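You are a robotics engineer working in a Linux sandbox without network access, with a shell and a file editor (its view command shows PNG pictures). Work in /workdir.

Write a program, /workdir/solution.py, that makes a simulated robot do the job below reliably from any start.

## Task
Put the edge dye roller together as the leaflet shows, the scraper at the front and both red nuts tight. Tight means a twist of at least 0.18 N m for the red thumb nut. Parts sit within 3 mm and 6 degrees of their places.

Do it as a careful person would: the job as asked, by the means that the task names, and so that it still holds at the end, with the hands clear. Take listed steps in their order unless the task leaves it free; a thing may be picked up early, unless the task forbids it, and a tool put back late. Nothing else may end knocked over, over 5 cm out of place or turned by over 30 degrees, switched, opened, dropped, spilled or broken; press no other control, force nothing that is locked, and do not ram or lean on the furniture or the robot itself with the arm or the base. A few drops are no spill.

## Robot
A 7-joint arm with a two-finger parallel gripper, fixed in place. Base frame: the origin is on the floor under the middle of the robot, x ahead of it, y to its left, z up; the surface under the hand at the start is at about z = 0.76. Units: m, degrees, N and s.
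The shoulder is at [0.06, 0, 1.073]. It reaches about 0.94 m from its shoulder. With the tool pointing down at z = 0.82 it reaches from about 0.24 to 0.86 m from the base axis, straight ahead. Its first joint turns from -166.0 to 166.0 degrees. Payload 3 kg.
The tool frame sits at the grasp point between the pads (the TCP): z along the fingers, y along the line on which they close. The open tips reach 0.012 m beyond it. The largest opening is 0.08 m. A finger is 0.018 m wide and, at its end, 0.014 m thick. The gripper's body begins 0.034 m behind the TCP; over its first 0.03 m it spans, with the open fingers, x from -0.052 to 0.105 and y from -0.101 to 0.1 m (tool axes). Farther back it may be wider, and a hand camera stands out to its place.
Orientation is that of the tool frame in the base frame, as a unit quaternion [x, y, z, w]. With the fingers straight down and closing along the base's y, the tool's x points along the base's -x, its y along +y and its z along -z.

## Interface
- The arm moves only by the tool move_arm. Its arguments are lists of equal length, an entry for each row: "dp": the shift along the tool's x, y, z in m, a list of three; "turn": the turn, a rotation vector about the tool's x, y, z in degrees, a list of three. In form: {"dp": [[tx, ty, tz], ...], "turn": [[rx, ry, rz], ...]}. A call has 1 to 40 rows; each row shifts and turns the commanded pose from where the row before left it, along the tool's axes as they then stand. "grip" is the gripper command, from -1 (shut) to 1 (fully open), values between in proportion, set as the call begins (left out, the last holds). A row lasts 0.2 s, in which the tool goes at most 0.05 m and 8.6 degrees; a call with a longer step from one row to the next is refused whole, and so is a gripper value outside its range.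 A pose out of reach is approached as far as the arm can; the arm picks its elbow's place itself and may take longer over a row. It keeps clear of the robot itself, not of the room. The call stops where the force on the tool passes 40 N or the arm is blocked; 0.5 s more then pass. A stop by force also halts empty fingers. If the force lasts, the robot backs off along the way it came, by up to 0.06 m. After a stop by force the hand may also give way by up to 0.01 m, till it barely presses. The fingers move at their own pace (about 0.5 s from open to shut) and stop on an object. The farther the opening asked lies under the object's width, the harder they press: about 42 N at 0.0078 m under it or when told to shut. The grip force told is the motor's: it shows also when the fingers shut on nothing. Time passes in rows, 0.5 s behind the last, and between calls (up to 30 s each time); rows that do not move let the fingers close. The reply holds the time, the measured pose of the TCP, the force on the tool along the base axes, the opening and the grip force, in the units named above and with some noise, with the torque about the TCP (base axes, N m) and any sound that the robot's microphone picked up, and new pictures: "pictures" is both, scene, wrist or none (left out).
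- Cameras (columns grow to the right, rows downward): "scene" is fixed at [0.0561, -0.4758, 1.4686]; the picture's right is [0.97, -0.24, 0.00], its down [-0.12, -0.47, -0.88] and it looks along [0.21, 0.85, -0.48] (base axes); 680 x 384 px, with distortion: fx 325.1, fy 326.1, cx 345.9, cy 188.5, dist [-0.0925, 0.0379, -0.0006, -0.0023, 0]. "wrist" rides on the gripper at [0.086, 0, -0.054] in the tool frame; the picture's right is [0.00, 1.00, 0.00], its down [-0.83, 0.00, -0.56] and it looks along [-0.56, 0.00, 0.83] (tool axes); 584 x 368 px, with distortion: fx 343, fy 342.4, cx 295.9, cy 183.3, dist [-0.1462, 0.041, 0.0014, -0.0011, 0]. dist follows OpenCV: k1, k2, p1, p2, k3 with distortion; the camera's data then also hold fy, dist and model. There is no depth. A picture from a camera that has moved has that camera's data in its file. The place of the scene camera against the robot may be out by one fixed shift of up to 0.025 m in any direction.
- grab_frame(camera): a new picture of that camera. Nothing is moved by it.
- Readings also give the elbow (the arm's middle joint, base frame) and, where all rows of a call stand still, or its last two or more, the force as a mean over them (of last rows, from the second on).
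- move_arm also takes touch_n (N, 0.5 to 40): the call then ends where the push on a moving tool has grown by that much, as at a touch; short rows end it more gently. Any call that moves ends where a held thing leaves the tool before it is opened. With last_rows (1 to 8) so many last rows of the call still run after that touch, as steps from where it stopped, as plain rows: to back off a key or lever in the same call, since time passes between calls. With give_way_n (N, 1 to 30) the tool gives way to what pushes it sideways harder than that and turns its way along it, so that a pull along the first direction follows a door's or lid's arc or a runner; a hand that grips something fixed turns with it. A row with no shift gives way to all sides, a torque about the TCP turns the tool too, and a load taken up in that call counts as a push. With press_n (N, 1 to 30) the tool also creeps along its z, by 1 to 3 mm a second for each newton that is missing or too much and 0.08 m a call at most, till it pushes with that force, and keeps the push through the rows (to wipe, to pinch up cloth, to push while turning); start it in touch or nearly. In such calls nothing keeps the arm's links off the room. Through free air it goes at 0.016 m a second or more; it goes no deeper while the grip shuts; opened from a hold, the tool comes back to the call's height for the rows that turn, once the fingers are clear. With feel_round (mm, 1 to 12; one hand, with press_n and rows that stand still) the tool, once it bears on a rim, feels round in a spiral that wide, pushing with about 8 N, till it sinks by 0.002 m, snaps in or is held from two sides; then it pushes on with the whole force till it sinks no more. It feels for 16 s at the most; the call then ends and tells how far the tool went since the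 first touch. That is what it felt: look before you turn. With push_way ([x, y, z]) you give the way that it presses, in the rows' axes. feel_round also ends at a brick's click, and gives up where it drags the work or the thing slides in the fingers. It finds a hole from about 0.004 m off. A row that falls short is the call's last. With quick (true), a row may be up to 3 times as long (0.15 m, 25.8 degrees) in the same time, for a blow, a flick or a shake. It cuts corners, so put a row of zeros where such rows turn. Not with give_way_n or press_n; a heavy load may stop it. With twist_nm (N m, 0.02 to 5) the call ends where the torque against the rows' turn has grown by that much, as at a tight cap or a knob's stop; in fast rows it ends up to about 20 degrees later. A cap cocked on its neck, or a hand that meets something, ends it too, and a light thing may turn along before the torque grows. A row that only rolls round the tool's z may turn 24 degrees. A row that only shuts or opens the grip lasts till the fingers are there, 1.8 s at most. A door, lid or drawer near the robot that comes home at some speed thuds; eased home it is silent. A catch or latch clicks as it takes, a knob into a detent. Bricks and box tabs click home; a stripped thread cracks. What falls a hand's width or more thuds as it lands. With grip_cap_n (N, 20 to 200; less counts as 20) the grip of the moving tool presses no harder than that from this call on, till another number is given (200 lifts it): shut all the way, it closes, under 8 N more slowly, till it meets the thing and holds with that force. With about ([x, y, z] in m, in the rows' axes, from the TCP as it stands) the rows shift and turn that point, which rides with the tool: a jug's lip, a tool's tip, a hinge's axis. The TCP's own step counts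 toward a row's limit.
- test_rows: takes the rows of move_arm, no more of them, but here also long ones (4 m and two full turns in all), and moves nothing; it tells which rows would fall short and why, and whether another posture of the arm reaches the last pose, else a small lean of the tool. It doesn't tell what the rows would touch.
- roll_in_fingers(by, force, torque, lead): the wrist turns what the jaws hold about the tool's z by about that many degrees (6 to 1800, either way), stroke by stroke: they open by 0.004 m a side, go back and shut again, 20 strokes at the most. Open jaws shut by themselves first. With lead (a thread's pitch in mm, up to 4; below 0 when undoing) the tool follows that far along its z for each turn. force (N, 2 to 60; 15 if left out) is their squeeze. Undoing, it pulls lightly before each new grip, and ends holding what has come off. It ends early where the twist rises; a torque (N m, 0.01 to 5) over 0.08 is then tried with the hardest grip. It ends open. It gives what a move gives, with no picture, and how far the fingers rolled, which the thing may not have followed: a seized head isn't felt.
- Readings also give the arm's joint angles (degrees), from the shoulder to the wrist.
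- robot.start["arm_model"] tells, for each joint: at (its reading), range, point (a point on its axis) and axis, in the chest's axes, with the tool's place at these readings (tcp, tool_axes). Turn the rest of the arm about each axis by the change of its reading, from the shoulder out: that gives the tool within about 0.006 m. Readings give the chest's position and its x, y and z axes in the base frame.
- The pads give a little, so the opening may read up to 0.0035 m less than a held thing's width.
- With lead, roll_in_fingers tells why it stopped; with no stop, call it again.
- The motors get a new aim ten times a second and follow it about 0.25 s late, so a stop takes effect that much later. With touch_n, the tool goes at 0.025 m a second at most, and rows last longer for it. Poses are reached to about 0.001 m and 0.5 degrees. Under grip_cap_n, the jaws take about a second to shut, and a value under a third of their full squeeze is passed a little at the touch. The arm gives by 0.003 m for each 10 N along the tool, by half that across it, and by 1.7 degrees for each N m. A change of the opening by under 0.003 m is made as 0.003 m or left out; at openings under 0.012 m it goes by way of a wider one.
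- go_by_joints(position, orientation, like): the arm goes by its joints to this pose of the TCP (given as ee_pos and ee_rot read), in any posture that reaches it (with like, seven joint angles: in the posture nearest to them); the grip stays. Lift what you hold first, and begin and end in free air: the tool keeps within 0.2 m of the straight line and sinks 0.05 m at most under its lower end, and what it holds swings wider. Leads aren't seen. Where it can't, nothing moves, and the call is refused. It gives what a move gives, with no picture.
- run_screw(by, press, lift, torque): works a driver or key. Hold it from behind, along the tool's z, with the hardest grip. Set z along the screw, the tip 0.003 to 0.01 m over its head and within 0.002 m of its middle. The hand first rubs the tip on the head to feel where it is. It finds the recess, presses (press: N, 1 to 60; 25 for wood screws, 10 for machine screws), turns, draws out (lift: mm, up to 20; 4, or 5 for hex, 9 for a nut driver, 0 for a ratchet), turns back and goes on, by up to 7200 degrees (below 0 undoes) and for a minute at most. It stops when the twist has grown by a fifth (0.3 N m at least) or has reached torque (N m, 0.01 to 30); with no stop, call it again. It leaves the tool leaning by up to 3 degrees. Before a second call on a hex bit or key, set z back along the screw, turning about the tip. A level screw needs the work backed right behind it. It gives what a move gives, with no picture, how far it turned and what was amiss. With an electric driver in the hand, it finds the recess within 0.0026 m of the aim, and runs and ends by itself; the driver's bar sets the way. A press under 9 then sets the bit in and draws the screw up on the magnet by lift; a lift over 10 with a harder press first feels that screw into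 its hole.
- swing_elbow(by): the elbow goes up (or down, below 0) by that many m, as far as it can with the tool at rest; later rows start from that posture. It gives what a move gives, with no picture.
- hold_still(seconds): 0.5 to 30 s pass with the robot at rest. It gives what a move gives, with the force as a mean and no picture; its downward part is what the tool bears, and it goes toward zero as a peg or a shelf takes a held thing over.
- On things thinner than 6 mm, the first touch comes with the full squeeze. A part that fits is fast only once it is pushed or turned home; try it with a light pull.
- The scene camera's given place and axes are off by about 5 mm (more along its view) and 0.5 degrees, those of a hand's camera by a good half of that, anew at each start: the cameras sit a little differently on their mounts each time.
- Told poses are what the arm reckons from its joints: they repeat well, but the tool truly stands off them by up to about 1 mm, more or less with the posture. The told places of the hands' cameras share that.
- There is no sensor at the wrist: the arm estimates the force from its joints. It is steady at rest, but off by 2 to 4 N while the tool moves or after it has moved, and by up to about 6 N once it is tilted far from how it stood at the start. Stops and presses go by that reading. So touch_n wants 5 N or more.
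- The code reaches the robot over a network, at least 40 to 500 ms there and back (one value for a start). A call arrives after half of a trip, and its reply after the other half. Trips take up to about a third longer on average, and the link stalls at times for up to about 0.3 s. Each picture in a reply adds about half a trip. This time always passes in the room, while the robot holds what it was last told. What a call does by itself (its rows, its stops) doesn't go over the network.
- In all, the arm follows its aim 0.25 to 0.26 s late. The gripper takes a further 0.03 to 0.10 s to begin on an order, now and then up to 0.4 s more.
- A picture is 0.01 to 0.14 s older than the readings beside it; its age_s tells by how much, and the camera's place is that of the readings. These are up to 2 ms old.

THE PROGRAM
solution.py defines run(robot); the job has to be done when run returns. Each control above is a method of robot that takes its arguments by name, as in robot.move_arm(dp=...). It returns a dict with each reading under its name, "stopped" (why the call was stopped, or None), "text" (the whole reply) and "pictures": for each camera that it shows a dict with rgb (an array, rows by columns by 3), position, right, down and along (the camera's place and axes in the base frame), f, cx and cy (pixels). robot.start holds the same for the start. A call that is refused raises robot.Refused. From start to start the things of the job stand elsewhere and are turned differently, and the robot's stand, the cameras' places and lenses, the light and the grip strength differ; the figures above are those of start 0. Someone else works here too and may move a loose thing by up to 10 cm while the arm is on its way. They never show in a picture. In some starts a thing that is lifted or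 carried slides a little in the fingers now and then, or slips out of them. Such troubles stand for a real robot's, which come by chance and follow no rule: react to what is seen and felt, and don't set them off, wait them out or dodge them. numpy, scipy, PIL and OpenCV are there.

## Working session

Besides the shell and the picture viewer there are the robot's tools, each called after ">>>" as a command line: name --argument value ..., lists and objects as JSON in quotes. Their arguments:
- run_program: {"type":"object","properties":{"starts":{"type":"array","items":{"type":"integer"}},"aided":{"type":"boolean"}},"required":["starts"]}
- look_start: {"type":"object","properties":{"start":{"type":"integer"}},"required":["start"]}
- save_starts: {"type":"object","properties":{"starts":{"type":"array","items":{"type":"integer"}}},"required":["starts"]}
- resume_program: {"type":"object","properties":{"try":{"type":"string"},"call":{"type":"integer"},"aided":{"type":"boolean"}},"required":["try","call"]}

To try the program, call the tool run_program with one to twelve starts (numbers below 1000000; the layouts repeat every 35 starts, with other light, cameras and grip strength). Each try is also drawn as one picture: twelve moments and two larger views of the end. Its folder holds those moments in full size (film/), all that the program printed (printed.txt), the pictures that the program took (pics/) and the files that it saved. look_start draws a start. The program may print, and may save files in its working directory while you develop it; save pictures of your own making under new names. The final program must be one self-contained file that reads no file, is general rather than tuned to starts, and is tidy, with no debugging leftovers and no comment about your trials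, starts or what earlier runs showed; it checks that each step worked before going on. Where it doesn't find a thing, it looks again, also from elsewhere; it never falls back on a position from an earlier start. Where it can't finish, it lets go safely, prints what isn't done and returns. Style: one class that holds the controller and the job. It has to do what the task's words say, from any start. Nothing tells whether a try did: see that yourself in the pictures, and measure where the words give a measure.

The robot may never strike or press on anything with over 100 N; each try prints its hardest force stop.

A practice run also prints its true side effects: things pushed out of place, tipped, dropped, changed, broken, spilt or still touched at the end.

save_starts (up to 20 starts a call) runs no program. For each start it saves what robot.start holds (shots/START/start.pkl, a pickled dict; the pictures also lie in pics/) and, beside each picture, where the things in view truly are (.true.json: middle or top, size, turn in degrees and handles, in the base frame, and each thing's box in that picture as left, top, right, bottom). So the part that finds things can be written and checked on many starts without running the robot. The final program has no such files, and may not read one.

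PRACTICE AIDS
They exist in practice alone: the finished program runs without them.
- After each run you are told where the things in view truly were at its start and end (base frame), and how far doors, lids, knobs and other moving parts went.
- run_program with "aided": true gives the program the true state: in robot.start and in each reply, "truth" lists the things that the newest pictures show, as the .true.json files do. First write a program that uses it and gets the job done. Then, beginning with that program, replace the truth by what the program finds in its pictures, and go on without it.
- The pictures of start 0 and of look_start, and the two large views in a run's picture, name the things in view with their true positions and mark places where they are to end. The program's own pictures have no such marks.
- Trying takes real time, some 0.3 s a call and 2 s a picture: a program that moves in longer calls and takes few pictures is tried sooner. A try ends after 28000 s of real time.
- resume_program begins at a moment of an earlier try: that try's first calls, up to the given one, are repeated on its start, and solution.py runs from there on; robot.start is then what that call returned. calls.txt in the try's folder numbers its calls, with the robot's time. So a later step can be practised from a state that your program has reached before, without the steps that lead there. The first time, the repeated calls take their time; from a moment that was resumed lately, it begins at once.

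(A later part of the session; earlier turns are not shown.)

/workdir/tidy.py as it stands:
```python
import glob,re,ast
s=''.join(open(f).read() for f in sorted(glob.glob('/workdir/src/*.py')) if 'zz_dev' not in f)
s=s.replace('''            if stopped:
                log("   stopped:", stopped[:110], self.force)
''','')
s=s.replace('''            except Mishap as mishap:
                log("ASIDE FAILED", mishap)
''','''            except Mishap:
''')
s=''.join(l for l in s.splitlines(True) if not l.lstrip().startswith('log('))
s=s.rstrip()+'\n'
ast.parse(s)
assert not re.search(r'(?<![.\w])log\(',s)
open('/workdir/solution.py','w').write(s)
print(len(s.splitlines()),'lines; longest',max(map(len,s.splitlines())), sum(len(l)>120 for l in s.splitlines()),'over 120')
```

```bash
cd /workdir && cat src/e_robot.py src/f_find.py
```

```text
# ---------------------------------------------------------------- the controller and the job

class Mishap(Exception):
    """A step did not go as planned."""


class DyeRollerJob:
    """Finds the kit on its board and puts it together in the leaflet's order."""

    def __init__(self, robot):
        self.robot = robot
        self.read(robot.start)
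        model = robot.start["arm_model"]
        joints = 1000 * (np.array(model["point"]) + robot.start.get("chest position", CHEST))
        tip = 1000 * (np.array(model["tcp"]) + robot.start.get("chest position", CHEST))
        self.shoulder = joints[1]
        self.upper_arm, self.forearm = (np.linalg.norm(joints[3] - joints[k]) for k in (1, 5))
        self.forearm_dip = angle_between(joints[5] - joints[3], np.array(model["axis"][4]))
        self.hand_length = (tip - joints[5]) @ model["axis"][6]
        self.wrist_offset = np.linalg.norm(np.cross(tip - joints[5], model["axis"][6]))
        self.roll_range = model["range"][6]
        self.camera_on_tool = inverse(self.tool) @ make_view(robot.start["pictures"]["wrist"]).told
        self.camera_samples = 1
        self.mount = np.eye(4)
        self.board = None
        self.base = None
        self.fixtures = []
        self.parts = []
        self.held = None
        self.at_work = None
        self.shunned = []

    # ------------------------------------------------------------ moving

    def read(self, reply):
        self.reply = reply
        self.tool = shift(*1000 * np.array(reply["ee_pos"]))
        self.tool[:3, :3] = Rotation.from_quat(reply["ee_rot"]).as_matrix()
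        self.width = 1000 * reply["gripper_width"]
        self.force = np.array(reply["wrist_force"])
        return reply["stopped"]

    def posture(self, tool):
        """Spare reach in mm, the last joint's angle, and how far the wrist's joints are from their limits."""
        down = tool[..., :3, 2]
        link = flange = tool[..., :3, 3] - self.hand_length * down - self.shoulder
        for _ in range(4):
            out = unit(link - dot(link, down)[..., None] * down)
            wrist = flange - self.wrist_offset * out
            span = np.linalg.norm(wrist, axis=-1)
            bend = np.arccos(np.minimum(1, (self.forearm ** 2 + span ** 2 - self.upper_arm ** 2) / (2 * self.forearm * span)))
            dip, side = bend[..., None] + np.radians(self.forearm_dip), unit(np.cross(Z, wrist))
            link = unit(np.cos(dip) * wrist + np.sin(dip) * np.cross(side, wrist))
        low, high = self.roll_range
        middle = (low + high) / 2
        roll = middle + wrap(np.degrees(np.arctan2(dot(out, tool[..., :3, 1]), -dot(out, tool[..., :3, 0]))) - middle)
        pitch, swivel = angle_between(link, down), angle_between(np.cross(out, down), side)
        free = np.min([roll - low, high - roll, pitch - 5, 170 - pitch, 135 - swivel, (span - 300) / 3], 0)
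        return self.upper_arm + self.forearm - span, roll, free

    def reaches(self, tool, spare=2.5, free=10):
        posture = self.posture(tool)
        return (posture[0] >= spare) & (posture[2] >= free)

    def drawn_in(self, tool):
        """The pose, brought as much nearer as the arm's length asks."""
        return shift(*1.1 * min(0, self.posture(tool)[0] - 2) * unit((tool[:3, 3] - self.shoulder) * (1, 1, 0))) @ tool

    def glide(self, start, end, step=45.0, may_spin=True):
        """Poses along a straight line, rolling the way round that the last joint allows, or else the shortest way."""
        tilt = swing(start, end[:3, 2])
        twist = turn_of(inverse(spin(tilt, 1) @ start) @ end)[2]
        if may_spin:
            bearings = [np.degrees(np.arctan2(*(pose[:3, 3] - self.shoulder)[1::-1])) for pose in (start, end)]
            expected = self.posture(end)[1] - self.posture(start)[1] - wrap(bearings[1] - bearings[0])
            twist += 360 * round((expected - twist) / 360)
        way = end[:3, 3] - start[:3, 3]
        count = int(np.ceil(max(np.linalg.norm(way) / step, np.hypot(np.linalg.norm(tilt), twist) / 8.2, 1)))
        return [nudged(start, t * np.r_[way, tilt]) @ spin(Z, t * twist) for t in np.arange(1, count + 1) / count]

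    def follow(self, poses, **options):
        """Run the tool through the poses; tell why it stopped, if it did."""
        before = self.tool
        for first in range(0, len(poses), 40):
            steps = []
            for pose in poses[first:first + 40]:
                steps.append(inverse(before) @ pose)
                before = pose
            stopped = self.read(self.robot.move_arm(dp=[(s[:3, 3] / 1000).tolist() for s in steps],
                                                    turn=[turn_of(s).tolist() for s in steps], **options))
            if stopped:
                log("   stopped:", stopped[:110], self.force)
            if self.held and not self.grips(self.held.grasp):
                raise Mishap(f"the {self.held.kind.name} slipped out of the fingers")
            if stopped:
                return stopped
        return None

    def go(self, target, step=45.0, **options):
        return self.follow(self.glide(self.tool, target, step, may_spin=False), **options)

    def settle(self, target, within=0.3, tries=5):
        """Work the tool through its joints' dead band onto the target."""
        for _ in range(tries):
            error = offset(self.tool, target)
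            if np.linalg.norm(error[:3]) < within and np.linalg.norm(error[3:]) < 1.2 * within:
                break
            self.follow([nudged(self.tool, 0.7 * error), nudged(self.tool, 0.7 * error)])

    def set_fingers(self, width, **options):
        width = min(width, 80)
        for _ in range(2):
            self.follow([self.tool], grip=float(width / 40 - 1), **options)
            if width <= 0 or abs(self.width - width) < 3.5:
                break

    def grips(self, grasp):
        return max(grasp.width - 4.5, 0.7) < self.width < grasp.width + 2.5

    def others(self, part):
        return [self.base] + [other for other in self.parts if other is not part]

    def loose(self, but=None):
        return [part for part in self.parts if part.seat is None and part is not but]

    def obstacles(self, *but):
        return [body for body in self.fixtures + self.others(None) if all(body is not other for other in but)]

    def room_along(self, poses, width, *but, enough=16.0):
        """The least clearance of the hand, and of what it holds, over the poses."""
        points = hand_skin(width)
        if self.held:
            points = np.vstack([points, place(self.held.in_hand, self.held.form.skin)])
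        bodies = self.obstacles(self.held, *but)
        for pose in poses:
            enough = clearance(place(pose, points), bodies, enough)
        return enough

    def route(self, target):
        """A clear way to the target: over the top, if need be with the hand upright or by way of the board's front."""
        if self.board is None:
            return self.glide(self.tool, target)
        room = self.room_along([target], self.width)
        needed = self.room_along([self.tool], self.width, enough=room) - 2
        free = min(9, self.posture(self.tool)[2], self.posture(target)[2]) - 2
        for detour, height in product(range(3 * (room > 0)), (60, 85, 110, 140, 170, 200) if self.held else (140, 180)):
            level = self.board[2, 3] + height
            up, over = (self.drawn_in(raised(pose, max(0, level - pose[2, 3]))) for pose in (self.tool, target))
            turning = [nudged(pose, np.r_[(detour - 1) * (self.on_board(0, -90, height) - pose[:3, 3]), swing(pose, -Z)])
                       for pose in (up, over) if detour]
            poses = [self.tool]
            for stop in (up, *turning, over, target):
                if np.linalg.norm(offset(poses[-1], stop)) > 0.05 or stop is target:
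                    poses += self.glide(poses[-1], stop, 20.0 if self.held else 35.0)
            if self.reaches(np.array(poses[1:]), -1, free).all() and self.room_along(poses, self.width) >= needed:
                return poses[1:]
        return None

    def travel(self, target, poses=None):
        poses = poses or self.route(target)
        if poses is None:
            raise Mishap("no clear way for the hand")
        stopped = self.follow(poses)
        if stopped or np.linalg.norm(offset(self.tool, target)) > 8:
            raise Mishap(f"the hand did not get there ({stopped})")

    # ------------------------------------------------------------ looking

    def snap(self):
        """A picture from the hand's camera, taken at rest."""
        self.follow([self.tool], pictures="wrist")
        view = make_view(self.reply["pictures"]["wrist"])
        self.camera_samples += 1
        self.camera_on_tool = nudged(self.camera_on_tool,
                                     offset(self.camera_on_tool, inverse(self.tool) @ view.told) / self.camera_samples)
        view.pose = view.told @ self.mount
        view.tool = view.told @ inverse(self.camera_on_tool)
        view.hand = [fingers_at(view.tool, self.width)]
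        view.wood = USUAL_WOOD if self.board is None else wood_colour(view, self.board)
        return view

    def look_at(self, target, span, toward=-Z, along=None):
        """A picture of the target from about that far and that direction, its long side along a given line."""
        outward = unit((target - self.shoulder) * (1, 1, 0))
        roll_now = self.posture(self.tool)[1]
        options = []
        for farther, lean, roll in product((0, 70, 140), (0, 10, 20, 30, 45), range(0, 360, 15)):
            axis = unit(unit(toward) + np.tan(np.radians(lean)) * outward)
            camera = shift(*target - (span + farther) * axis)
            right = unit(np.cross(axis, outward))
            camera[:3, :3] = np.c_[right, np.cross(axis, right), axis]
            camera = camera @ spin(Z, roll)
            tool = camera @ inverse(self.camera_on_tool)
            spare, roll_then, free = self.posture(tool)
            if spare > 10 and free > 18:
                askew = 0 if along is None else 90 - abs(90 - angle_between(camera[:3, 0], along))
                sideways = abs(tool[2, 1]) * 15
                options.append((farther + lean + 0.6 * angle_between(tool[:3, 2], -Z) + 0.5 * askew + sideways
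                                + 0.03 * abs(roll_then - roll_now), tool))
        for _, tool in sorted(options, key=lambda option: option[0]):
            poses = (self.board is None or self.room_along([tool], self.width) >= 15) and self.route(tool)
            if poses:
                self.travel(tool, poses)
                return self.snap()
        raise Mishap("no place to look from")

    def on_board(self, x, y, z):
        return place(self.board, (x, y, z))

    def set_board(self, pose):
        self.board = pose
        self.fixtures = [Record(form=form, pose=pose) for form in (HOLDERS, ROOM)]

    def set_base(self, pose):
        """Take a new measure of the base's place, for the seated parts too."""
        self.base = Record(form=BASE, pose=levelled(pose))
        for part in self.parts:
            if part.seat is not None:
                part.pose = self.base.pose @ part.seat

    def find_base(self):
        """Find the base in the first pictures, or else by looking round, and measure it."""
        views = [make_view(picture) for picture in self.robot.start["pictures"].values()]
        for heading in (30, -10, 70, -50, 110, -90, None):
            for view in views:
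                view.wood = USUAL_WOOD
            score, rough = max((rough_base(view, BENCH_HEIGHT) for view in views), key=lambda found: found[0])
            if score > 0.3 and self.measure_base(rough):
                return
            if heading is not None:
                self.go(shift(0, 0, max(0, 1120 - self.tool[2, 3])) @ self.tool)
                self.travel(spin(Z, heading) @ shift(500, 0, 1120) @ spin(Y, 174))
                views = [self.snap(), make_view(self.robot.grab_frame(camera="scene")["pictures"]["scene"])]
        raise Mishap("the base was not found")

    def measure_base(self, rough):
        """Fit the base, and with it the camera's true place on the hand, in pictures from several sides."""
        view = self.look_at(rough[:3, 3], 420, -Z + 0.3 * rough[:3, 1], rough[:3, 0])
        score, rough = rough_base(view, BENCH_HEIGHT)
        if score < 0.3:
            return False
        view.wood = wood_colour(view, rough)
        spots = np.array(list(product(np.arange(-27.0, 28, 3), repeat=2)))
        starts = [(pose, 0) for pose in lying_guesses(BASE_KIND, *resting(BASE), [view], rough, spots)
                  if pose[:3, 1] @ rough[:3, 1] > 0.8]
        if not starts:
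            return False
        self.set_base(best_fit(BASE, starts, (6, 6, 4, 0.2, 0.2, 4), [view], [])[1])
        self.set_board(self.base.pose)
        views = [view] + [self.look_at(self.on_board(0, 0, 30), 230, self.board[:3, :3] @ toward)
                          for toward in ((0, 0.8, -1), (0.6, 0.2, -1), (0, 0, -1), (-0.6, 0.2, -1))]
        for reaches in ((12, 8, 5), (4, 3, 2, 2)):
            belief = prior(levelled(self.base.pose), (6, 6, 4, 0.02, 0.02, 3))
            self.mount = fit([(self.base, belief)], views, (), reaches, self.mount)
        self.set_board(levelled(self.base.pose))
        share = edge_share(self.base, views[1:])[0]
        log("base", self.base.pose[:3, 3], turn_of(self.base.pose), "mount", offset(np.eye(4), self.mount), share)
        if share < 0.4:
            self.board, self.mount = None, np.eye(4)
        return self.board is not None

    def assembly(self):
        """The base and all that sits on it, as one shape."""
        seated = [part for part in self.parts if part.seat is not None]
        return joined([BASE] + [part.form for part in seated],
                      [np.zeros(3)] + [place(part.seat, part.form.middle) - part.form.middle for part in seated])

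    def track_base(self, view):
        """Follow the small shifts of the base; tell whether the picture shows it."""
        starts = [(self.base.pose @ shift(x, y), 0.03 * any((x, y))) for x, y in product((0, -2.5, 2.5), repeat=2)]
        share, pose = best_fit(self.assembly(), starts, (1.5, 1.5, 0.7, 0.1, 0.1, 0.5), [view], self.loose(),
                               reaches=(4, 3, 2, 2))
        log("  base", share, offset(self.base.pose, pose))
        if share > 0.35:
            self.set_base(pose)
        return share > 0.35

    def check_base(self):
        """Make sure of the base's place. If it has been pushed away, look for it, and whether the board went along."""
        axes, before = self.board[:3, :3], self.base.pose
        if self.track_base(self.look_at(place(before, 30 * Z), 260, axes @ (0, 0.2, -1))):
            if np.linalg.norm(offset(before, self.base.pose)) < 3:
                return
        views = [self.look_at(self.on_board(70 * side, -20, 0), 330, axes @ (0, 0.15, -1), axes[:, 0]) for side in SIDES]
        poses = [self.base.pose] + [pose for pose in lying_guesses(BASE_KIND, *resting(BASE), views, self.board, SPOTS)
                                    if pose[:3, 1] @ axes[:, 1] > 0.5]
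        for step in (8, 4, 0):
            share, pose = best_fit(self.assembly(), [(pose, 0) for pose in poses], (6, 6, 1, 0.1, 0.1, 4), views, [])
            poses = [pose @ shift(x, y) for x, y in product((0, -step, step), repeat=2)]
        log("BASE SOUGHT", share, offset(before, pose))
        if share > 0.35:
            self.set_base(pose)
            starts = [(self.board, 0), (self.base.pose @ inverse(before) @ self.board, 0)]
            board = levelled(best_fit(BOARD_FORM, starts, (2, 2, 0.1, 0.1, 0.1, 1), views, self.others(None))[1])
            log("BOARD", offset(self.board, board))
            for part in self.loose():
                part.pose = board @ inverse(self.board) @ part.pose
            self.set_board(board)

    # ------------------------------------------------------------ finding the parts

    def candidates(self, kind, views, spots, thorough):
        """Groups of poses in which the pictures may show a part of this kind, the likeliest first."""
        others = self.others(None)
        if thorough:
            seats = [raised(self.base.pose @ seat, height) for seat in kind.seats
                     for height in np.arange(0, max(22, kind.lead), 7)]
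            groups = [seats + tumbled_guesses(kind, views, self.board, spots, others)]
            sigmas, reaches = (5, 5, 5, 10, 10, 10), (8, 5, 3, 2, 2)
        else:
            groups = (lying_guesses(kind, *rest, views, self.board, spots) for rest in kind.rests)
            sigmas, reaches = (4, 4, 2, 2, 2, 4), (5, 3, 2)
        for poses in groups:
            poses = [best_fit(kind.form, [(pose, 0)], sigmas, views, others, reaches=reaches)[1] for pose in poses]
            yield best_first(Record(kind=kind, form=kind.form, pose=pose, seat=None,
                                    quality=quality(kind, pose, views, others)) for pose in poses)

    def is_free(self, body):
        """Whether this part's place is on the bench, and nothing else that is known takes it up."""
        return (place(inverse(self.board) @ body.pose, body.form.middle)[1] > BENCH_FRONT + 10
                and clearance(place(body.pose, body.form.core), self.obstacles(body)) > -1.5)

    def fits_in(self, body):
        return self.missing(body.kind) and self.is_free(body)

    def missing(self, kind):
        return len(kind.seats) - sum(part.kind is kind for part in self.parts)

    def pick_out(self, kinds, views, spots, thorough=False):
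        """Add those of the missing parts that the pictures show; doubtful ones get a closer look."""
        doubtful, passable = [], []
        for kind in filter(self.missing, kinds):
            for group in self.candidates(kind, views, spots, thorough):
                for body in filter(self.fits_in, group):
                    if body.quality > SURE and not thorough:
                        self.parts.append(body)
                    elif body.quality > 0.5 * SURE and not any(
                            other.kind is kind and is_close(kind.form, other.pose, body.pose) for other in doubtful):
                        doubtful.append(body)
                if not self.missing(kind):
                    break
        for body in filter(self.fits_in, best_first(doubtful)[:5]):
            if self.inspect(body):
                (self.parts if body.quality > SURE else passable).append(body)
        for body in filter(self.fits_in, best_first(passable)):
            self.parts.append(body)
        log("  ", [(part.kind.name[:5], np.round(offset(np.eye(4), inverse(self.board) @ part.pose)).astype(int).tolist(), round(float(part.quality), 2)) for part in self.parts if part.seat is None])

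    def survey(self, *kinds):
        """Look the board over, from other places if need be, till all parts of these kinds are known."""
        axes = self.board[:3, :3]
        for y, pitch, span in ((-15, 0.15, 310), (-80, -0.1, 260), (20, 0.6, 260)):
            if any(map(self.missing, kinds)):
                views = [self.look_at(self.on_board(x, y, 0), span, axes @ (lean, pitch, -1), axes[:, 0])
                         for x, lean in ((-270, 0.1), (-150, -0.2), (40, 0), (210, 0))]
                self.pick_out(KINDS, views, SPOTS)
                self.pick_out(kinds, views, SPOTS, thorough=True)

    def inspect(self, part):
        """Measure a loose part from near by and from two sides, which way round too; tell whether it is there."""
        middle = place(part.pose, part.form.middle)
        outward = unit((middle - self.shoulder) * (1, 1, 0))
        views = [self.look_at(middle, 190, -Z + 0.25 * outward + 0.3 * side * np.cross(Z, outward)) for side in SIDES]
        starts = [(part.pose, 0)] + [(part.pose @ spin_about(part.form.middle, axis, 180), handicap)
                                     for axis, handicap in ((Z, 0.01), (X, 0.04), (Y, 0.04))]
        pose = best_fit(part.form, starts, (4, 4, 3, 5, 5, 5), views, self.others(part))[1]
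        pose = best_fit(part.form, [(pose, 0)], (3, 3, 3, 4, 4, 4), views, self.others(part), reaches=(4, 3, 2, 2))[1]
        if part.kind.round_about is not None:
            axis = part.kind.round_about
            pose = pose @ spin(axis, np.degrees(np.arctan2(-pose[2, 1], pose[2, :3] @ np.cross(axis, Y))))
        part.quality = quality(part.kind, pose, views, self.others(part))
        log("inspect", part.kind.name, part.quality, offset(part.pose, pose))
        if part.quality > LIKELY:
            part.pose = pose
        return part.quality > LIKELY

    def seek(self, part):
        """Look for a lost part round the place where it was last."""
        last = place(inverse(self.board) @ part.pose, part.form.middle) * (1, 1, 0)
        axes, near = self.board[:3, :3], SPOTS[np.linalg.norm(SPOTS - last[:2], axis=1) < 160]
        views = [self.look_at(self.on_board(*last), 300, axes @ (*lean, -1), axes[:, 0])
                 for lean in ((-0.4, 0.1), (0, 0.45), (0.4, 0.1))]
        self.pick_out([part.kind], views, near)
        self.pick_out([part.kind], views, near, thorough=True)
```

```bash
cd /workdir && cat src/g_hands.py src/h_nuts.py
```

```text
    # ------------------------------------------------------------ planning

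    def strain(self, kind, pose, tools, lift):
        """A cost for the lean of each grasp with the part at this pose; endless where the hand cannot get there."""
        lean = np.degrees(np.arccos(np.clip(-tools[:, :3, 2] @ pose[2, :3], -1, 1)))
        good, (spare, roll) = lean < 56, np.zeros((2, len(tools)))
        floor = min(place(pose, kind.form.skin)[:, 2].min(), self.board[2, 3]) + 0.3
        good[good] = place_all(pose @ tools[good], HAND_CORNERS)[..., 2].min(1) > floor
        for above, back in ((0, APPROACH), (lift, 0), (0, 0)):
            good[good] = self.reaches(raised(pose, above) @ tools[good] @ shift(0, 0, -back))
        spare[good], roll[good], _ = self.posture(pose @ tools[good])
        return np.where(good, (lean / 15) ** 2 + np.maximum(0, lean / 3 - spare), np.inf), roll

    def best_grasp(self, part, pose, goals, further=0.0, final=False):
        """The easiest way to take the part at this pose and set it on one of the goals, each with its further cost."""
        kind = part.kind
        lead, short = final * kind.lead, final * kind.slides_home
        costs, roll = self.strain(kind, pose, kind.tools, 50)
        for tool in self.shunned:
            costs += 12 * np.exp(-np.square(np.linalg.norm((pose @ kind.tools - tool)[:, :3, :3], axis=(1, 2)) / 0.5))
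        usable = np.flatnonzero(np.isfinite(costs))
        table = []
        for goal in goals:
            more, roll_there = self.strain(kind, self.base.pose @ goal, kind.tools[usable], lead + 16)
            table.append((kind.costs + costs)[usable] + more + 0.01 * abs(roll_there - roll[usable]))
        table = np.reshape(table, (len(goals), len(usable))) + np.reshape(further, (-1, 1))
        best, least, ways_in, patience = None, np.inf, {}, 2000
        for g, k in zip(*np.unravel_index(np.argsort(table, axis=None), table.shape)):
            cost, grasp = table[g, k], kind.grasps[usable[k]]
            if cost >= least or not patience:
                break
            if k not in ways_in:
                ways_in[k] = self.way_in(part, pose, grasp)
            room, opening = ways_in[k]
            if cost + tightness(room) < least:
                patience -= 1
                put = raised(self.base.pose @ goals[g] @ grasp.tool, short)
                cost += tightness(room) + tightness(self.room_along(
                    [put, raised(put, lead), put @ shift(0, 0, -20)], min(80, grasp.width + RELEASE), part, enough=8))
                if cost < least:
                    least = cost
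                    best = Record(cost=cost, grasp=grasp, goal=goals[g], opening=opening,
                                  lead=lead, short=short, final=final)
        return best

    def way_in(self, part, pose, grasp):
        """The room that the fingers have on their way round the part at this pose, and the opening that gives most."""
        itself = Record(form=part.form, pose=np.eye(4))
        best = (0, 0)
        tools = np.array([grasp.tool @ shift(0, 0, -back) for back in (0, 15, APPROACH)])
        if self.room_along([pose @ grasp.tool], grasp.width, part, enough=0) < 0:
            return best
        for slack in (18, 12, 7):
            width = min(80, max(13, grasp.width + slack))
            if (width - grasp.width) / 2 > best[0]:
                room = clearance(place_all(tools[:2], hand_skin(width)).reshape(-1, 3), [itself], 8)
                if room > max(1.5, best[0]):
                    best = max(best, (self.room_along(pose @ tools, width, part, enough=room), width))
        return best

    def parking(self, part, rests):
        """Poses in the base's frame in which a part can be set down in these ways on free parts of the board."""
        radius = part.form.radius
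        spots = place(self.board, list(product(np.arange(-260.0, 261, 10), np.arange(radius - 130, 70 - radius, 10), [8])))
        bodies = self.others(part) + self.fixtures[:1]
        room = np.min([distance(body.form.solids, place(inverse(body.pose), spots)) for body in bodies], 0) - radius
        merit = np.minimum(room, 45) - 0.06 * np.linalg.norm(spots - self.shoulder, axis=1)
        poses = []
        for _ in range(4):
            spot = spots[merit.argmax()]
            merit[np.linalg.norm(spots - spot, axis=1) < 80] = -np.inf
            poses += [shift(*spot - 8 * Z) @ spin(Z, yaw) @ rest for rest, period in rests for yaw in range(0, period, 30)]
        return self.vacant(part, poses, bodies)

    def vacant(self, part, poses, bodies):
        """Those of the part's poses that are clear of the bodies, in the base's frame."""
        return [inverse(self.base.pose) @ pose for pose in poses if clearance(place(pose, part.form.skin), bodies) > 8]

    def way_home(self, part, goal):
        """Points on a part as it comes down to its goal."""
        return np.vstack([place(raised(self.base.pose @ goal, height), part.form.skin) for height in range(0, 61, 15)])

    def next_move(self, part, goals):
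        """A move that takes the part to its seat, or else to a parking place from which fewer moves lead there."""
        best, further, kind, twins = None, 0.0, part.kind, part.kind.twins
        if clearance(self.way_home(part, goals[0]), self.loose(part)) < 1:
            return None
        supports = [self.board @ pose for pose in kind.perches] + [self.base.pose @ pose for pose in kind.props]
        untried = self.parking(part, kind.parks) + self.vacant(part, supports, self.loose(part))
        for moves in (1, 2, 3):
            plan = self.best_grasp(part, part.pose, goals, further, moves == 1)
            best = plan if plan and (best is None or plan.cost < best.cost) else best
            if moves == 3 or best and best.cost < 45 * moves:
                break
            onward = [self.best_grasp(part, self.base.pose @ pose, goals, further, moves == 1) for pose in untried]
            goals = [pose @ twin for pose, plan in zip(untried, onward) if plan for twin in twins]
            further = np.repeat([plan.cost for plan in onward if plan], len(twins))
            untried = [pose for pose, plan in zip(untried, onward) if not plan]
        return best

    # ------------------------------------------------------------ taking and putting

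    def take(self, part, plan):
        """Grip the part as planned and lift it clear."""
        grasp, name = plan.grasp, part.kind.name
        self.shunned.append(part.pose @ grasp.tool)
        self.set_fingers(plan.opening)
        self.travel(part.pose @ grasp.tool @ shift(0, 0, -APPROACH))
        views, others = [self.snap()], self.others(part)
        share, pose = best_fit(part.form, [(part.pose, 0)], (2, 2, 0.7, 0.7, 0.7, 2), views, others)
        log("refit", name, share, quality(part.kind, pose, views, others), offset(part.pose, pose), edge_share(part, views, others)[1])
        if edge_share(part, views, others)[1] < 25:
            pose = part.pose
        elif share < LIKELY and quality(part.kind, pose, views, others) < CHANCE:
            raise Mishap(f"the {name} is not where it was")
        part.pose, part.origin, target = pose, pose, pose @ grasp.tool
        self.settle(target @ shift(0, 0, -APPROACH), 0.8)
        thin = place(pose, part.form.skin)[:, 2].max() - place(target, TIP_CORNERS)[:, 2].min() < 5
        bottom = raised(target, -3 * thin)
        touched = self.go(target @ shift(0, 0, -8), 4, touch_n=8) or self.go(bottom, 2, touch_n=7)
        if np.linalg.norm(offset(self.tool, target)[:3]) > 4.5:
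            raise Mishap(f"the fingers met something at the {name}")
        if touched or thin:
            self.follow([raised(self.tool, 0.4 + (0 if touched else max(0, (self.tool - bottom)[2, 3])))] * 2)
        else:
            self.settle(target, 0.5, 3)
        self.set_fingers(0)
        log("gripped", self.width, self.reply["grip_force"], self.force, offset(target, self.tool))
        if not self.grips(grasp):
            raise Mishap(f"the {name} was not gripped")
        self.held, part.in_hand, part.grasp = part, inverse(self.tool) @ part.pose, grasp
        self.lift()

    def lift(self):
        """Raise the held part clear of the others; if it sticks, leave it where it is."""
        start, part = self.tool, self.held
        lifts = [raised(start, height) for height in (30, 45, 60, 75)]
        if self.go(next((tool for tool in lifts if self.room_along([tool], self.width) > 3), lifts[0]), 6, touch_n=12):
            self.go(start, 4, touch_n=20)
            self.let_go()
            if part.form is ROLLER:
                self.pry(part)
            raise Mishap(f"the {part.kind.name} sticks")

    def pry(self, roller):
        """If the roller's thick shaft is wedged in a notch of its cradle, ease it out by swinging the other end up."""
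        cradle = self.board @ CRADLE
        x, y, z = (inverse(cradle) @ roller.pose)[:3, 3]
        if 5 < abs(x) < 36 and np.hypot(y, z) < 10 and self.inspect(roller):
            pose = inverse(cradle) @ roller.pose
            side, (x, y, z), along = np.sign(x), pose[:3, 3] - Z, pose[:3, 0] / pose[0, 0]
            notch, end = ((x, y, z) + step * along for step in (42 * side - x, -side * min(45, abs(x) + 24)))
            turn = max((half @ spin(Y, 180) for half in HALF_TURN), key=lambda turn: self.posture(cradle @ turn)[2])
            arc = [cradle @ shift(*place(spin_about(notch, side * Y, angle), end)) @ turn
                   for angle in np.arange(0, 76, 0.25)]
            self.set_fingers(20)
            self.travel(raised(arc[0], 30))
            self.settle(raised(arc[0], 30))
            if not self.go(arc[0], 3, touch_n=8):
                self.settle(arc[0], 0.5, 3)
                self.set_fingers(0)
                if not self.follow(arc[1:]):
                    self.follow(arc[:180:-8], touch_n=10)
                log("PRIED", self.width, self.force)
            self.let_go()

    def sight(self, plan):
        """Measure the held part and the base in one picture: the tool's pose that sets the part on its goal.

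        In free air the part may have slid down or tipped in the fingers; among the others, only been pushed up."""
        part, view = self.held, self.snap()
        middle = place(part.in_hand, part.form.middle)
        gravity = -Z @ view.tool[:3, :3] * (1, 0, 1)
        in_air = (view.tool @ part.in_hand - self.base.pose @ plan.goal)[2, 3] > plan.lead + 1
        if in_air:
            moves, sigmas, reaches = product((0, 6, 12), (0, -5, 5), (0, -10, 10)), (3, 1.5, 3, 1, 4, 1), (8, 5, 3, 2, 2)
        else:
            moves, sigmas, reaches = product((0, -4, -8), [0], [0]), (0.4, 0.4, 1, 0.5, 1, 0.5), (4, 3, 2, 2)
        starts = [(view.tool @ shift(*slide * gravity + ahead * X) @ spin_about(middle, Y, tip) @ part.in_hand,
                   0.06 * any((slide, ahead, tip)) + 0.002 * abs(tip)) for slide, ahead, tip in moves]
        share, part.pose = best_fit(part.form, starts, sigmas, [view], self.others(part), view.tool, reaches)
        log("sight", part.kind.name, share, offset(part.in_hand, inverse(view.tool) @ part.pose))
        if share > CHANCE:
            part.in_hand = inverse(view.tool) @ part.pose
        elif in_air:
            raise Mishap(f"the {part.kind.name} does not lie in the fingers as it should")
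        part.pose = view.tool @ part.in_hand
        if plan.final and not self.track_base(view) and in_air:
            raise Mishap("the base is not where it was")
        log("  off", offset(self.base.pose @ plan.goal, part.pose))
        return self.base.pose @ plan.goal @ inverse(part.pose) @ self.tool

    def put(self, plan):
        """Bring the held part over its goal, line it up by sight and lower it till it sits."""
        part, lead = self.held, plan.lead
        self.travel(raised(self.base.pose @ plan.goal @ inverse(part.in_hand), lead + 22))
        for _ in range(3):
            target = self.sight(plan)
            if not self.reaches(target, 0.5, 2) or self.room_along([raised(target, lead + 8)], self.width) < 0:
                break
            if self.go(raised(target, lead + 16), 4):
                break
            self.settle(raised(target, lead + 15), 0.6)
            for height in (lead + 9, lead + 3, *np.arange(lead - 14, 10, -24), -1.5) if plan.final else (9, -1.5):
                target = self.sight(plan)
                if self.go(raised(target, height), 2, touch_n=7):
                    break
            for may_feel in (plan.final, plan.final, False):
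                log("  lowered", offset(target, self.tool), self.force)
                if (self.tool - target)[2, 3] < 2 + plan.short:
                    return
                if may_feel:
                    self.follow([self.tool] * 2, press_n=7, feel_round=3, push_way=(-Z @ self.tool[:3, :3]).tolist())
                    target = self.sight(plan)
            self.go(raised(self.tool, lead + 20 - (self.tool - target)[2, 3]), 6)
        raise Mishap(f"the {part.kind.name} does not go into its place")

    def let_go(self):
        """Open the fingers and draw them back."""
        part, self.held = self.held, None
        if part:
            part.pose = self.tool @ part.in_hand
        self.set_fingers(max(13, (part.grasp.width if part else self.width) + RELEASE), grip_cap_n=200)
        self.go(self.tool @ shift(0, 0, -APPROACH), 8)

    def put_aside(self):
        """Set the held part down, in the grip that it has, on a free part of the board or where it came from."""
        part, options = self.held, []
        goals = [goal @ twin for goal in self.parking(part, part.kind.parks) for twin in part.kind.twins]
        for goal in goals + [inverse(self.base.pose) @ part.origin]:
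            tool = self.base.pose @ goal @ inverse(part.in_hand)
            cost = self.strain(part.kind, self.base.pose @ goal, inverse(part.in_hand)[None], 30)[0][0]
            if np.isfinite(cost) and self.room_along([raised(tool, 10)], self.width + RELEASE) > 1:
                upright = max((goal @ twin)[2, 2] for twin in part.kind.twins)
                options.append((cost - 10 * upright + 0.01 * abs(self.posture(tool)[1] - self.posture(self.tool)[1]), tool))
        if not options:
            raise Mishap(f"no place to set the {part.kind.name} down")
        tool = min(options, key=lambda option: option[0])[1]
        self.travel(raised(tool, 30))
        self.go(raised(tool, -8), 2, touch_n=7)

    def sits(self, part, goal, views):
        """Whether the pictures show the part at its goal, and nowhere near by much better."""
        pose, others = self.base.pose @ goal, self.others(part)
        there, fitted = best_fit(part.form, [(pose, 0)], (0.5, 0.5, 0.3, 0.7, 0.7, 0.7), views, others, reaches=(4, 2, 2))
        starts = [(raised(pose, height), 0) for height in (0, 4, 8)]
        near, part.pose = best_fit(part.form, starts, (2, 2, 3, 4, 4, 3), views, others)
        log("sits", part.kind.name, there, near, offset(pose, fitted), offset(pose, part.pose))
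        return there > max(0.35, 0.8 * near) and is_close(part.form, pose, fitted)

    # ------------------------------------------------------------ tightening

    def nut_stroke(self, nut):
        """Where a long tightening stroke begins, with as little lean as will reach, and how many degrees it spans."""
        axis = self.base.pose @ shift(*nut.seat[:2, 3])
        for lean in (0, 4, -4, 8, -8, 14, -14, 22, -22, 30, -30):
            holds = [spin(Z, -angle) @ shift(0, 0, 95 + abs(lean) / 8) @ spin(Y, 180 + lean) for angle in range(0, 360, 6)]
            good = 2 * [self.reaches(axis @ hold, free=15) and self.reaches(raised(axis @ hold, 25))
                        and self.room_along([axis @ hold], NUT_OPENING, nut) > 1.5 for hold in holds]
            for count in (31, 25, 20, 15, 10):
                starts = [hold for k, hold in enumerate(holds) if all(good[k:k + count])]
                if starts:
                    log("stroke", lean, count)
                    return min(starts, key=lambda hold: abs(self.posture(axis @ hold)[1] + 3 * count + 45)), 6 * (count - 1)
        raise Mishap("a nut is out of reach")

    def measure_nut(self, nut):
        """Look at a nut on its stud: the axis to turn it about, and the nut's height above the floor.

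        The axis is set a little toward the base's first place, so that the strokes do not walk the loose base away."""
        view = self.snap()
        self.track_base(view)
        starts = [(raised(nut.pose, step), 0) for step in (0, -2, 2)]
        share, pose = best_fit(NUT, starts, (0.7, 0.7, 2, 0.3, 0.3, 0.3), [view], self.others(nut), reaches=(6, 4, 2))
        x, y, z = (inverse(self.base.pose) @ pose)[:3, 3]
        log("  nut", share, np.array([x, y, z - PLATE_TOP, pose[2, 3]]))
        if share < 0.3:
            raise Mishap("a nut is not on its stud")
        nut.seat = shift(*nut.seat[:2, 3], z)
        way_back = place(self.board, (x, y, 0)) - place(self.base.pose, (x, y, 0))
        return shift(*np.clip(way_back[:2], -0.8, 0.8)) @ self.base.pose @ shift(x, y), pose[2, 3]

    def turn_nut(self, axis, hold, span, twist):
        """One stroke in a fresh grip, up to a twist; tell how far it went."""
        self.settle(axis @ hold, 0.4, 3)
        self.set_fingers(0, grip_cap_n=NUT_GRIP)
        if abs(self.width - 27) > 4:
            raise Mishap("a nut was not gripped")
        start = self.tool
        self.follow([axis @ shift(0, 0, -PITCH * angle / 360) @ spin(Z, -angle) @ hold
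                     for angle in np.linspace(0, span, span // 8 + 2)[1:]], twist_nm=twist)
        turned = (20 - offset(start, self.tool)[5]) % 360 - 20
        log("stroke", turned, self.width, self.reply["grip_force"], self.force, self.reply["torque"][2])
        self.set_fingers(NUT_OPENING, grip_cap_n=200)
        self.follow(self.glide(self.tool, axis @ hold))
        return turned

    def tighten(self, nut):
        """Turn a nut down till the fingers slip on it and it withstands the test twist.

        The grip is capped so that the fingers slip at about twice the twist asked for."""
        hold, span = self.nut_stroke(nut)
        self.set_fingers(NUT_OPENING)
        self.travel(raised(self.base.pose @ shift(*nut.seat[:2, 3]) @ hold, 25))
        if self.go(self.measure_nut(nut)[0] @ hold, 4, touch_n=8):
            raise Mishap("the fingers met something at a nut")
        turned, heights = 0, []
        for _ in range(4500 // span):
            axis, height = self.measure_nut(nut)
            earlier = [then for angle, then in heights if angle < turned - 280]
            heights.append((turned, height))
            if earlier and earlier[-1] - height < 0.3 and nut.seat[2, 3] < PLATE_TOP + 2:
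                if self.turn_nut(axis, hold, 54, TWIST) < 45:
                    self.go(raised(self.tool, 25), 8)
                    return
            turned += max(self.turn_nut(axis, hold, span, 3 * TWIST), span / 2)
        raise Mishap("a nut does not come tight")
```

```bash
cd /workdir && cat src/z_run.py src/zz_dev.py
```

```text
    # ------------------------------------------------------------ the job

    def open_seats(self):
        """The seats that are still empty, in the leaflet's order."""
        taken = [(part.kind.name, round(part.seat[0, 3])) for part in self.parts if part.seat is not None]
        return [(kind, seat) for kind in KINDS for seat in kind.seats if (kind.name, round(seat[0, 3])) not in taken]

    def choose(self, kind, goals):
        """The loose part of this kind that is on or beside its seat, or else the easiest to take."""
        self.survey(kind)
        loose = [part for part in self.loose() if part.kind is kind]
        if not loose:
            raise Mishap(f"the {kind.name} was not found")
        plans = [len(loose) > 1 and self.best_grasp(part, part.pose, goals, final=True) for part in loose]
        gaps = [np.linalg.norm((part.pose - self.base.pose @ goals[0])[:2, 3]) for part in loose]
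        ranks = [(gap > 25, gap > 100, plan.cost if plan else np.inf) for gap, plan in zip(gaps, plans)]
        return loose[ranks.index(min(ranks))]

    def make_room(self, part, goals):
        """A loose part that keeps the hand from doing its work on this one, and the plan that takes it out of the way."""
        points = np.vstack([place(part.pose, part.form.skin), self.way_home(part, goals[0]),
                            *[place(self.board @ perch, part.form.skin) for perch in part.kind.perches[:1]]])
        near = sorted(self.loose(part), key=lambda other: clearance(points, [other], 90))
        near, everything = [other for other in near if clearance(points, [other], 90) < 90], self.parts
        for count, other in enumerate(near, 1):
            self.parts = [body for body in everything if all(body is not gone for gone in near[:count])]
            helps, self.parts = self.next_move(part, goals), everything
            if helps and self.inspect(other):
                away = [goal @ twin for goal in self.parking(other, other.kind.parks[:1]) for twin in other.kind.twins
                        if clearance(points, [Record(form=other.form, pose=self.base.pose @ goal)], 60) >= 60]
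                plan = self.best_grasp(other, other.pose, away)
                if plan:
                    return other, plan
        return None

    def topple(self, part):
        """The plan that tips a part over, when it lies in a way from which the hand cannot right it."""
        turn = shift(*-part.pose[:3, 3]) @ part.pose
        tipped = [resting(part.form, turn @ spin(axis, 72 * side)) for axis in (X, Y) for side in SIDES]
        plan = self.best_grasp(part, part.pose, self.parking(part, tipped))
        return plan and (part, plan)

    def stroke_for(self, part, way):
        """Where the shut hand, as upright as may be, begins and ends a push that slides a part by this vector."""
        middle, ahead = place(part.pose, part.form.middle), unit(way)
        points, across = place(part.pose, part.form.skin) - middle, np.cross(Z, ahead)
        heading = np.degrees(np.arctan2(*(middle - self.shoulder)[1::-1]))
        backs = np.arange(90.0, 0, -1.5)
        for lean, aside, roll in product(range(0, 46, 9), (0, -0.35, 0.35), range(0, 360, 15)):
            turn = spin(Z, heading) @ spin(Y, 180 - lean) @ spin(Z, roll)
            height = points[:, 2].min() + 1 - place(turn, hand_skin(0))[:, 2].min()
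            tool = shift(*middle + height * Z + aside * (points @ across).max() * across) @ turn
            if not self.reaches(tool):
                continue
            low = place(tool, hand_skin(0))
            low = low[low[:, 2] < middle[2] + points[:, 2].max() + 3]
            gaps = distance(part.form.solids, place(inverse(part.pose), (low - backs[:, None, None] * ahead).reshape(-1, 3)))
            gaps = gaps.reshape(len(backs), -1).min(1)
            near, into = (backs[np.argmax(gaps < gap)] for gap in (4.5, -1))
            start, meet = (shift(*-back * ahead) @ tool for back in (near, into))
            down = [raised(start, up) for up in (40, 20, 0)]
            along = [shift(*share * way) @ meet for share in (0, 0.5, 1)]
            if (gaps.min() < -1.5 and near - into < 8 and self.reaches(np.array(down + along)).all()
                    and min(self.room_along(down, 0), self.room_along(along, 0, part)) > 1.5):
                return start, along[-1]
        return None

    def plan_shove(self, part, goals):
        """A push that brings a part nearer and out into the open, to where it can be taken up."""
        points, pose, options = place(part.pose, part.form.skin), part.pose, []
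        tight = min(1.5, clearance(points, self.obstacles(part))) - 1
        for angle, length in product(range(0, 360, 20), (30, 55)):
            way = length * (self.board @ spin(Z, angle))[:3, 0]
            spots = place(inverse(self.board), place(pose, part.form.middle) + np.outer((0, 1), way))
            overhang = (abs(spots - BOARD[:3]) - BOARD[3:6])[:, :2].max(1)
            swept = np.vstack([points + share * way for share in (0.25, 0.5, 0.75, 1)])
            if overhang[1] < max(-12, overhang[0] + 3) and clearance(swept, self.obstacles(part)) > tight:
                room = clearance(points + way, self.others(part) + self.fixtures[:1], 40)
                options.append((0.3 * way @ unit(pose[:3, 3] - self.shoulder) - room, way))
        pushes = ((self.stroke_for(part, way), way) for _, way in sorted(options, key=lambda option: option[0]))
        for stroke, way in islice((push for push in pushes if push[0]), 6):
            part.pose = shift(*way) @ pose
            helps, part.pose = self.next_move(part, goals), pose
            if helps:
                return *stroke, way
        raise Mishap(f"there is no way to grip the {part.kind.name}")

    def shove(self, part, goals):
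        """Slide a part on which the hand can get no grip to a better place, with the shut fingers."""
        start, end, way = self.plan_shove(part, goals)
        log("SHOVE", part.kind.name, way @ self.board[:3, :3], offset(np.eye(4), inverse(self.board) @ start), offset(start, end)[:3])
        self.set_fingers(0)
        self.travel(raised(start, 40))
        self.settle(raised(start, 40), 0.8)
        if not self.go(start, 3, touch_n=8):
            self.settle(start, 0.5, 3)
            if not self.go(end, 3, touch_n=9):
                part.pose = shift(*way) @ part.pose
            self.go(shift(*-6 * unit(way)) @ self.tool, 3, touch_n=9)
        self.go(raised(self.tool, 40), 8)

    def seat_of(self, part, goals):
        """The goal at which a part stands, if any; a nut may have gone some way down its thread."""
        for goal in goals:
            height = (inverse(self.base.pose) @ part.pose - goal)[2, 3]
            goal = raised(goal, np.clip(height, -THREAD * (part.kind is THUMB_NUT), 0))
            if is_close(part.form, self.base.pose @ goal, part.pose):
                return goal
        return None

    def move(self, part, plan):
        """Take a part and set it down as planned; on its seat, make sure that it sits."""
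        log("plan" if plan.final else "PARK", part.kind.name, plan.cost, plan.opening, offset(np.eye(4), plan.grasp.tool), offset(np.eye(4), plan.goal))
        self.at_work = part
        self.take(part, plan)
        self.put(plan)
        self.let_go()
        part.pose = self.base.pose @ plan.goal
        if plan.final:
            view = self.snap()
            if not (self.track_base(view) and self.sits(part, plan.goal, [view])):
                raise Mishap(f"the {part.kind.name} does not sit")
            part.seat = plan.goal

    def install(self, kind, seat):
        """Make the next move that brings a part of this kind to its seat; once there, a nut is tightened."""
        goals = [seat @ twin for twin in kind.twins]
        part = self.at_work = self.choose(kind, goals)
        if not self.inspect(part):
            raise Mishap(f"the {kind.name} is not where it was")
        part.seat = self.seat_of(part, goals)
        if part.seat is None:
            plan = self.next_move(part, goals)
            log("planned" if plan else "NO GRASP", kind.name)
            move = (plan and (part, plan)) or self.make_room(part, goals) or self.topple(part)
            if move:
                self.move(*move)
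            else:
                self.shove(part, goals)
        if part.seat is not None:
            self.shunned = []
            if kind is THUMB_NUT:
                self.tighten(part)

    def back_off(self):
        """Set down what is still held, and let go."""
        if self.held and self.grips(self.held.grasp):
            try:
                self.lift()
                self.put_aside()
            except Mishap as mishap:
                log("ASIDE FAILED", mishap)
                if self.held and self.grips(self.held.grasp):
                    self.go(raised(self.tool, self.board[2, 3] - self.tool[2, 3]), 4, touch_n=7)
        self.let_go()

    def recover(self):
        """After a mishap, find the base and the part at work again, and see whether the rest still sits."""
        self.back_off()
        part, self.at_work = self.at_work, None
        if part:
            self.parts, part.seat = self.others(part)[1:], None
            self.check_base()
            if self.inspect(part):
                self.parts.append(part)
            else:
                self.seek(part)
            if not self.missing(part.kind):
                for other in self.misfits():
                    log("UNSEATED", other.kind.name)
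                    other.seat = None

    def misfits(self):
        """Look the work over from three sides: the parts that do not sit where they were put."""
        views = [self.look_at(place(self.base.pose, 45 * Z), 250, self.board[:3, :3] @ toward)
                 for toward in ((0.6, 0.4, -1), (0, 0.9, -1), (-0.6, 0.4, -1))]
        self.track_base(views[1])
        return [part for part in self.parts if part.seat is not None and not self.sits(part, part.seat, views)]

    def assemble(self):
        """Fill the seats one by one, with a number of goes at each, and try the first nut once more at the end."""
        goes, trouble = Counter(), None
        while goes[len(self.open_seats())] < 12:
            goes[len(self.open_seats())] += 1
            try:
                if trouble:
                    self.recover()
                    trouble = None
                if not self.open_seats():
                    self.at_work = next(part for part in self.parts if part.kind is THUMB_NUT and part.seat[0, 3] < 0)
                    return self.tighten(self.at_work)
                self.install(*self.open_seats()[0])
                self.at_work = None
            except (Mishap, self.robot.Refused) as mishap:
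                log("MISHAP", mishap)
                trouble = mishap
        raise trouble or Mishap("a part does not get to its place")

    def run(self):
        try:
            self.find_base()
            self.survey(*KINDS)
            self.assemble()
            names = ", ".join(part.kind.name for part in self.misfits())
            print(f"Assembled, but not seen in place: {names}." if names else "The dye roller is assembled.")
        except (Mishap, self.robot.Refused) as mishap:
            left = ", ".join(kind.name for kind, _ in self.open_seats()) or "the nuts' last twist and check"
            print(f"Stopped, because {mishap}. Not done: {left}.")
            with suppress(Mishap, self.robot.Refused):
                self.back_off()
                self.go(raised(self.tool, 40))


def run(robot):
    DyeRollerJob(robot).run()


import pickle
TRACE = []
CALLS = [0]


def log(*a):
    np.set_printoptions(suppress=True, precision=2, linewidth=200)
    words = [f"[c{CALLS[0]} p{len(TRACE)}]", *[round(float(x), 2) if isinstance(x, (float, np.floating)) else x for x in a]]
    with open("log.txt", "a") as f:
        print(*words, file=f)
    if str(a[0]).isupper():
        print(*words)


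def state_of(job):
    return dict(mount=job.mount, cam=job.camera_on_tool, base=job.base and job.base.pose, board=job.board, tool=job.tool, width=job.width,
                calls=CALLS[0], truth=job.reply.get("truth"), parts=[dict({k: v for k, v in vars(p).items() if k not in ("kind", "form")},
                                            kind=[k.name for k in KINDS].index(p.kind.name), held=p is job.held) for p in job.parts])


_snap, _read = DyeRollerJob.snap, DyeRollerJob.read


def snap(self):
    view = _snap(self)
    TRACE.append(state_of(self))
    pickle.dump(TRACE, open("trace.pkl", "wb"))
    return view


def read(self, reply):
    CALLS[0] += reply is not self.robot.start
    return _read(self, reply)


DyeRollerJob.snap, DyeRollerJob.read = snap, read


def restore(robot, folder, index=-1, layout=0):
    """Dev only: the job as it stood at one picture of an earlier try."""
    now = robot.start
    start = pickle.load(open(f"/workdir/shots/{layout}/start.pkl", "rb"))
    job = DyeRollerJob(Record(start=start))
    job.robot = robot
    state = pickle.load(open(f"/workdir/runs/{folder}/trace.pkl", "rb"))[index]
    job.mount, job.camera_on_tool, job.camera_samples = state["mount"], state["cam"], 30
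    job.base = Record(form=BASE, pose=state["base"])
    job.set_board(state.get("board", state["base"]))
    for entry in state["parts"]:
        kind = KINDS[entry["kind"]]
        part = Record(**dict(entry, kind=kind, form=kind.form))
        job.parts.append(part)
        if entry["held"]:
            job.held = part
    job.tool, job.width = state["tool"], state["width"]
    if now is not None:
        job.read(now)
    CALLS[0] = state["calls"]
    return job
```

```bash
cd /workdir && cp -r src src_old6 && python tidy.py && awk 'length>120 {print FILENAME": "FNR": "length": "$0}' solution.py; python -m pyflakes solution.py 2>&1 | head; cat tools/sub.py
```

```text
1680 lines; longest 127 17 over 120
solution.py: 190: 127:     rows = [(form.solids + np.r_[by, np.zeros(6)], form.blunt + np.r_[by, np.zeros(6)], form.edges + by, form.ways, form.faces)
solution.py: 361: 123:             [grasp for a in range(0, 180, 20) for grasp in grasps(NUT, spin(Z, a)[:3, 1], 27.6, [(0, 0, 19.5)], step=3.0)],
solution.py: 487: 121:     hue_step = np.take_along_axis(np.log((profile[:, 4:] + 1) / (profile[:, :-4] + 1)).std(2), best, 1) * crease[:, None]
solution.py: 729: 121:     """The likeliest poses of a part that may lie in any way, on anything: drawn where its colour shows, then refined."""
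solution.py: 757: 123:     colours = [hues(sample(view.rgb, project(view, inside[in_sight(view, inside, others)]))) - view.wood for view in views]
solution.py: 837: 126:             bend = np.arccos(np.minimum(1, (self.forearm ** 2 + span ** 2 - self.upper_arm ** 2) / (2 * self.forearm * span)))
solution.py: 933: 121:             turning = [nudged(pose, np.r_[(detour - 1) * (self.on_board(0, -90, height) - pose[:3, 3]), swing(pose, -Z)])
solution.py: 1066: 121:         views = [self.look_at(self.on_board(70 * side, -20, 0), 330, axes @ (0, 0.15, -1), axes[:, 0]) for side in SIDES]
solution.py: 1227: 123:         spots = place(self.board, list(product(np.arange(-260.0, 261, 10), np.arange(radius - 130, 70 - radius, 10), [8])))
solution.py: 1235: 123:             poses += [shift(*spot - 8 * Z) @ spin(Z, yaw) @ rest for rest, period in rests for yaw in range(0, period, 30)]
solution.py: 1336: 121:             moves, sigmas, reaches = product((0, 6, 12), (0, -5, 5), (0, -10, 10)), (3, 1.5, 3, 1, 4, 1), (8, 5, 3, 2, 2)
solution.py: 1392: 124:                 options.append((cost - 10 * upright + 0.01 * abs(self.posture(tool)[1] - self.posture(self.tool)[1]), tool))
solution.py: 1402: 122:         there, fitted = best_fit(part.form, [(pose, 0)], (0.5, 0.5, 0.3, 0.7, 0.7, 0.7), views, others, reaches=(4, 2, 2))
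solution.py: 1413: 123:             holds = [spin(Z, -angle) @ shift(0, 0, 95 + abs(lean) / 8) @ spin(Y, 180 + lean) for angle in range(0, 360, 6)]
solution.py: 1419: 124:                     return min(starts, key=lambda hold: abs(self.posture(axis @ hold)[1] + 3 * count + 45)), 6 * (count - 1)
solution.py: 1491: 122:         """A loose part that keeps the hand from doing its work on this one, and the plan that takes it out of the way."""
solution.py: 1528: 125:             gaps = distance(part.form.solids, place(inverse(part.pose), (low - backs[:, None, None] * ahead).reshape(-1, 3)))
python3.13: No module named pyflakes
def sub(f,a,b):
    f='/workdir/src/'+[x for x in __import__('os').listdir('/workdir/src') if x.startswith(f)][0]
    s=open(f).read(); assert s.count(a)==1,(f,s.count(a),a); open(f,'w').write(s.replace(a,b))
```

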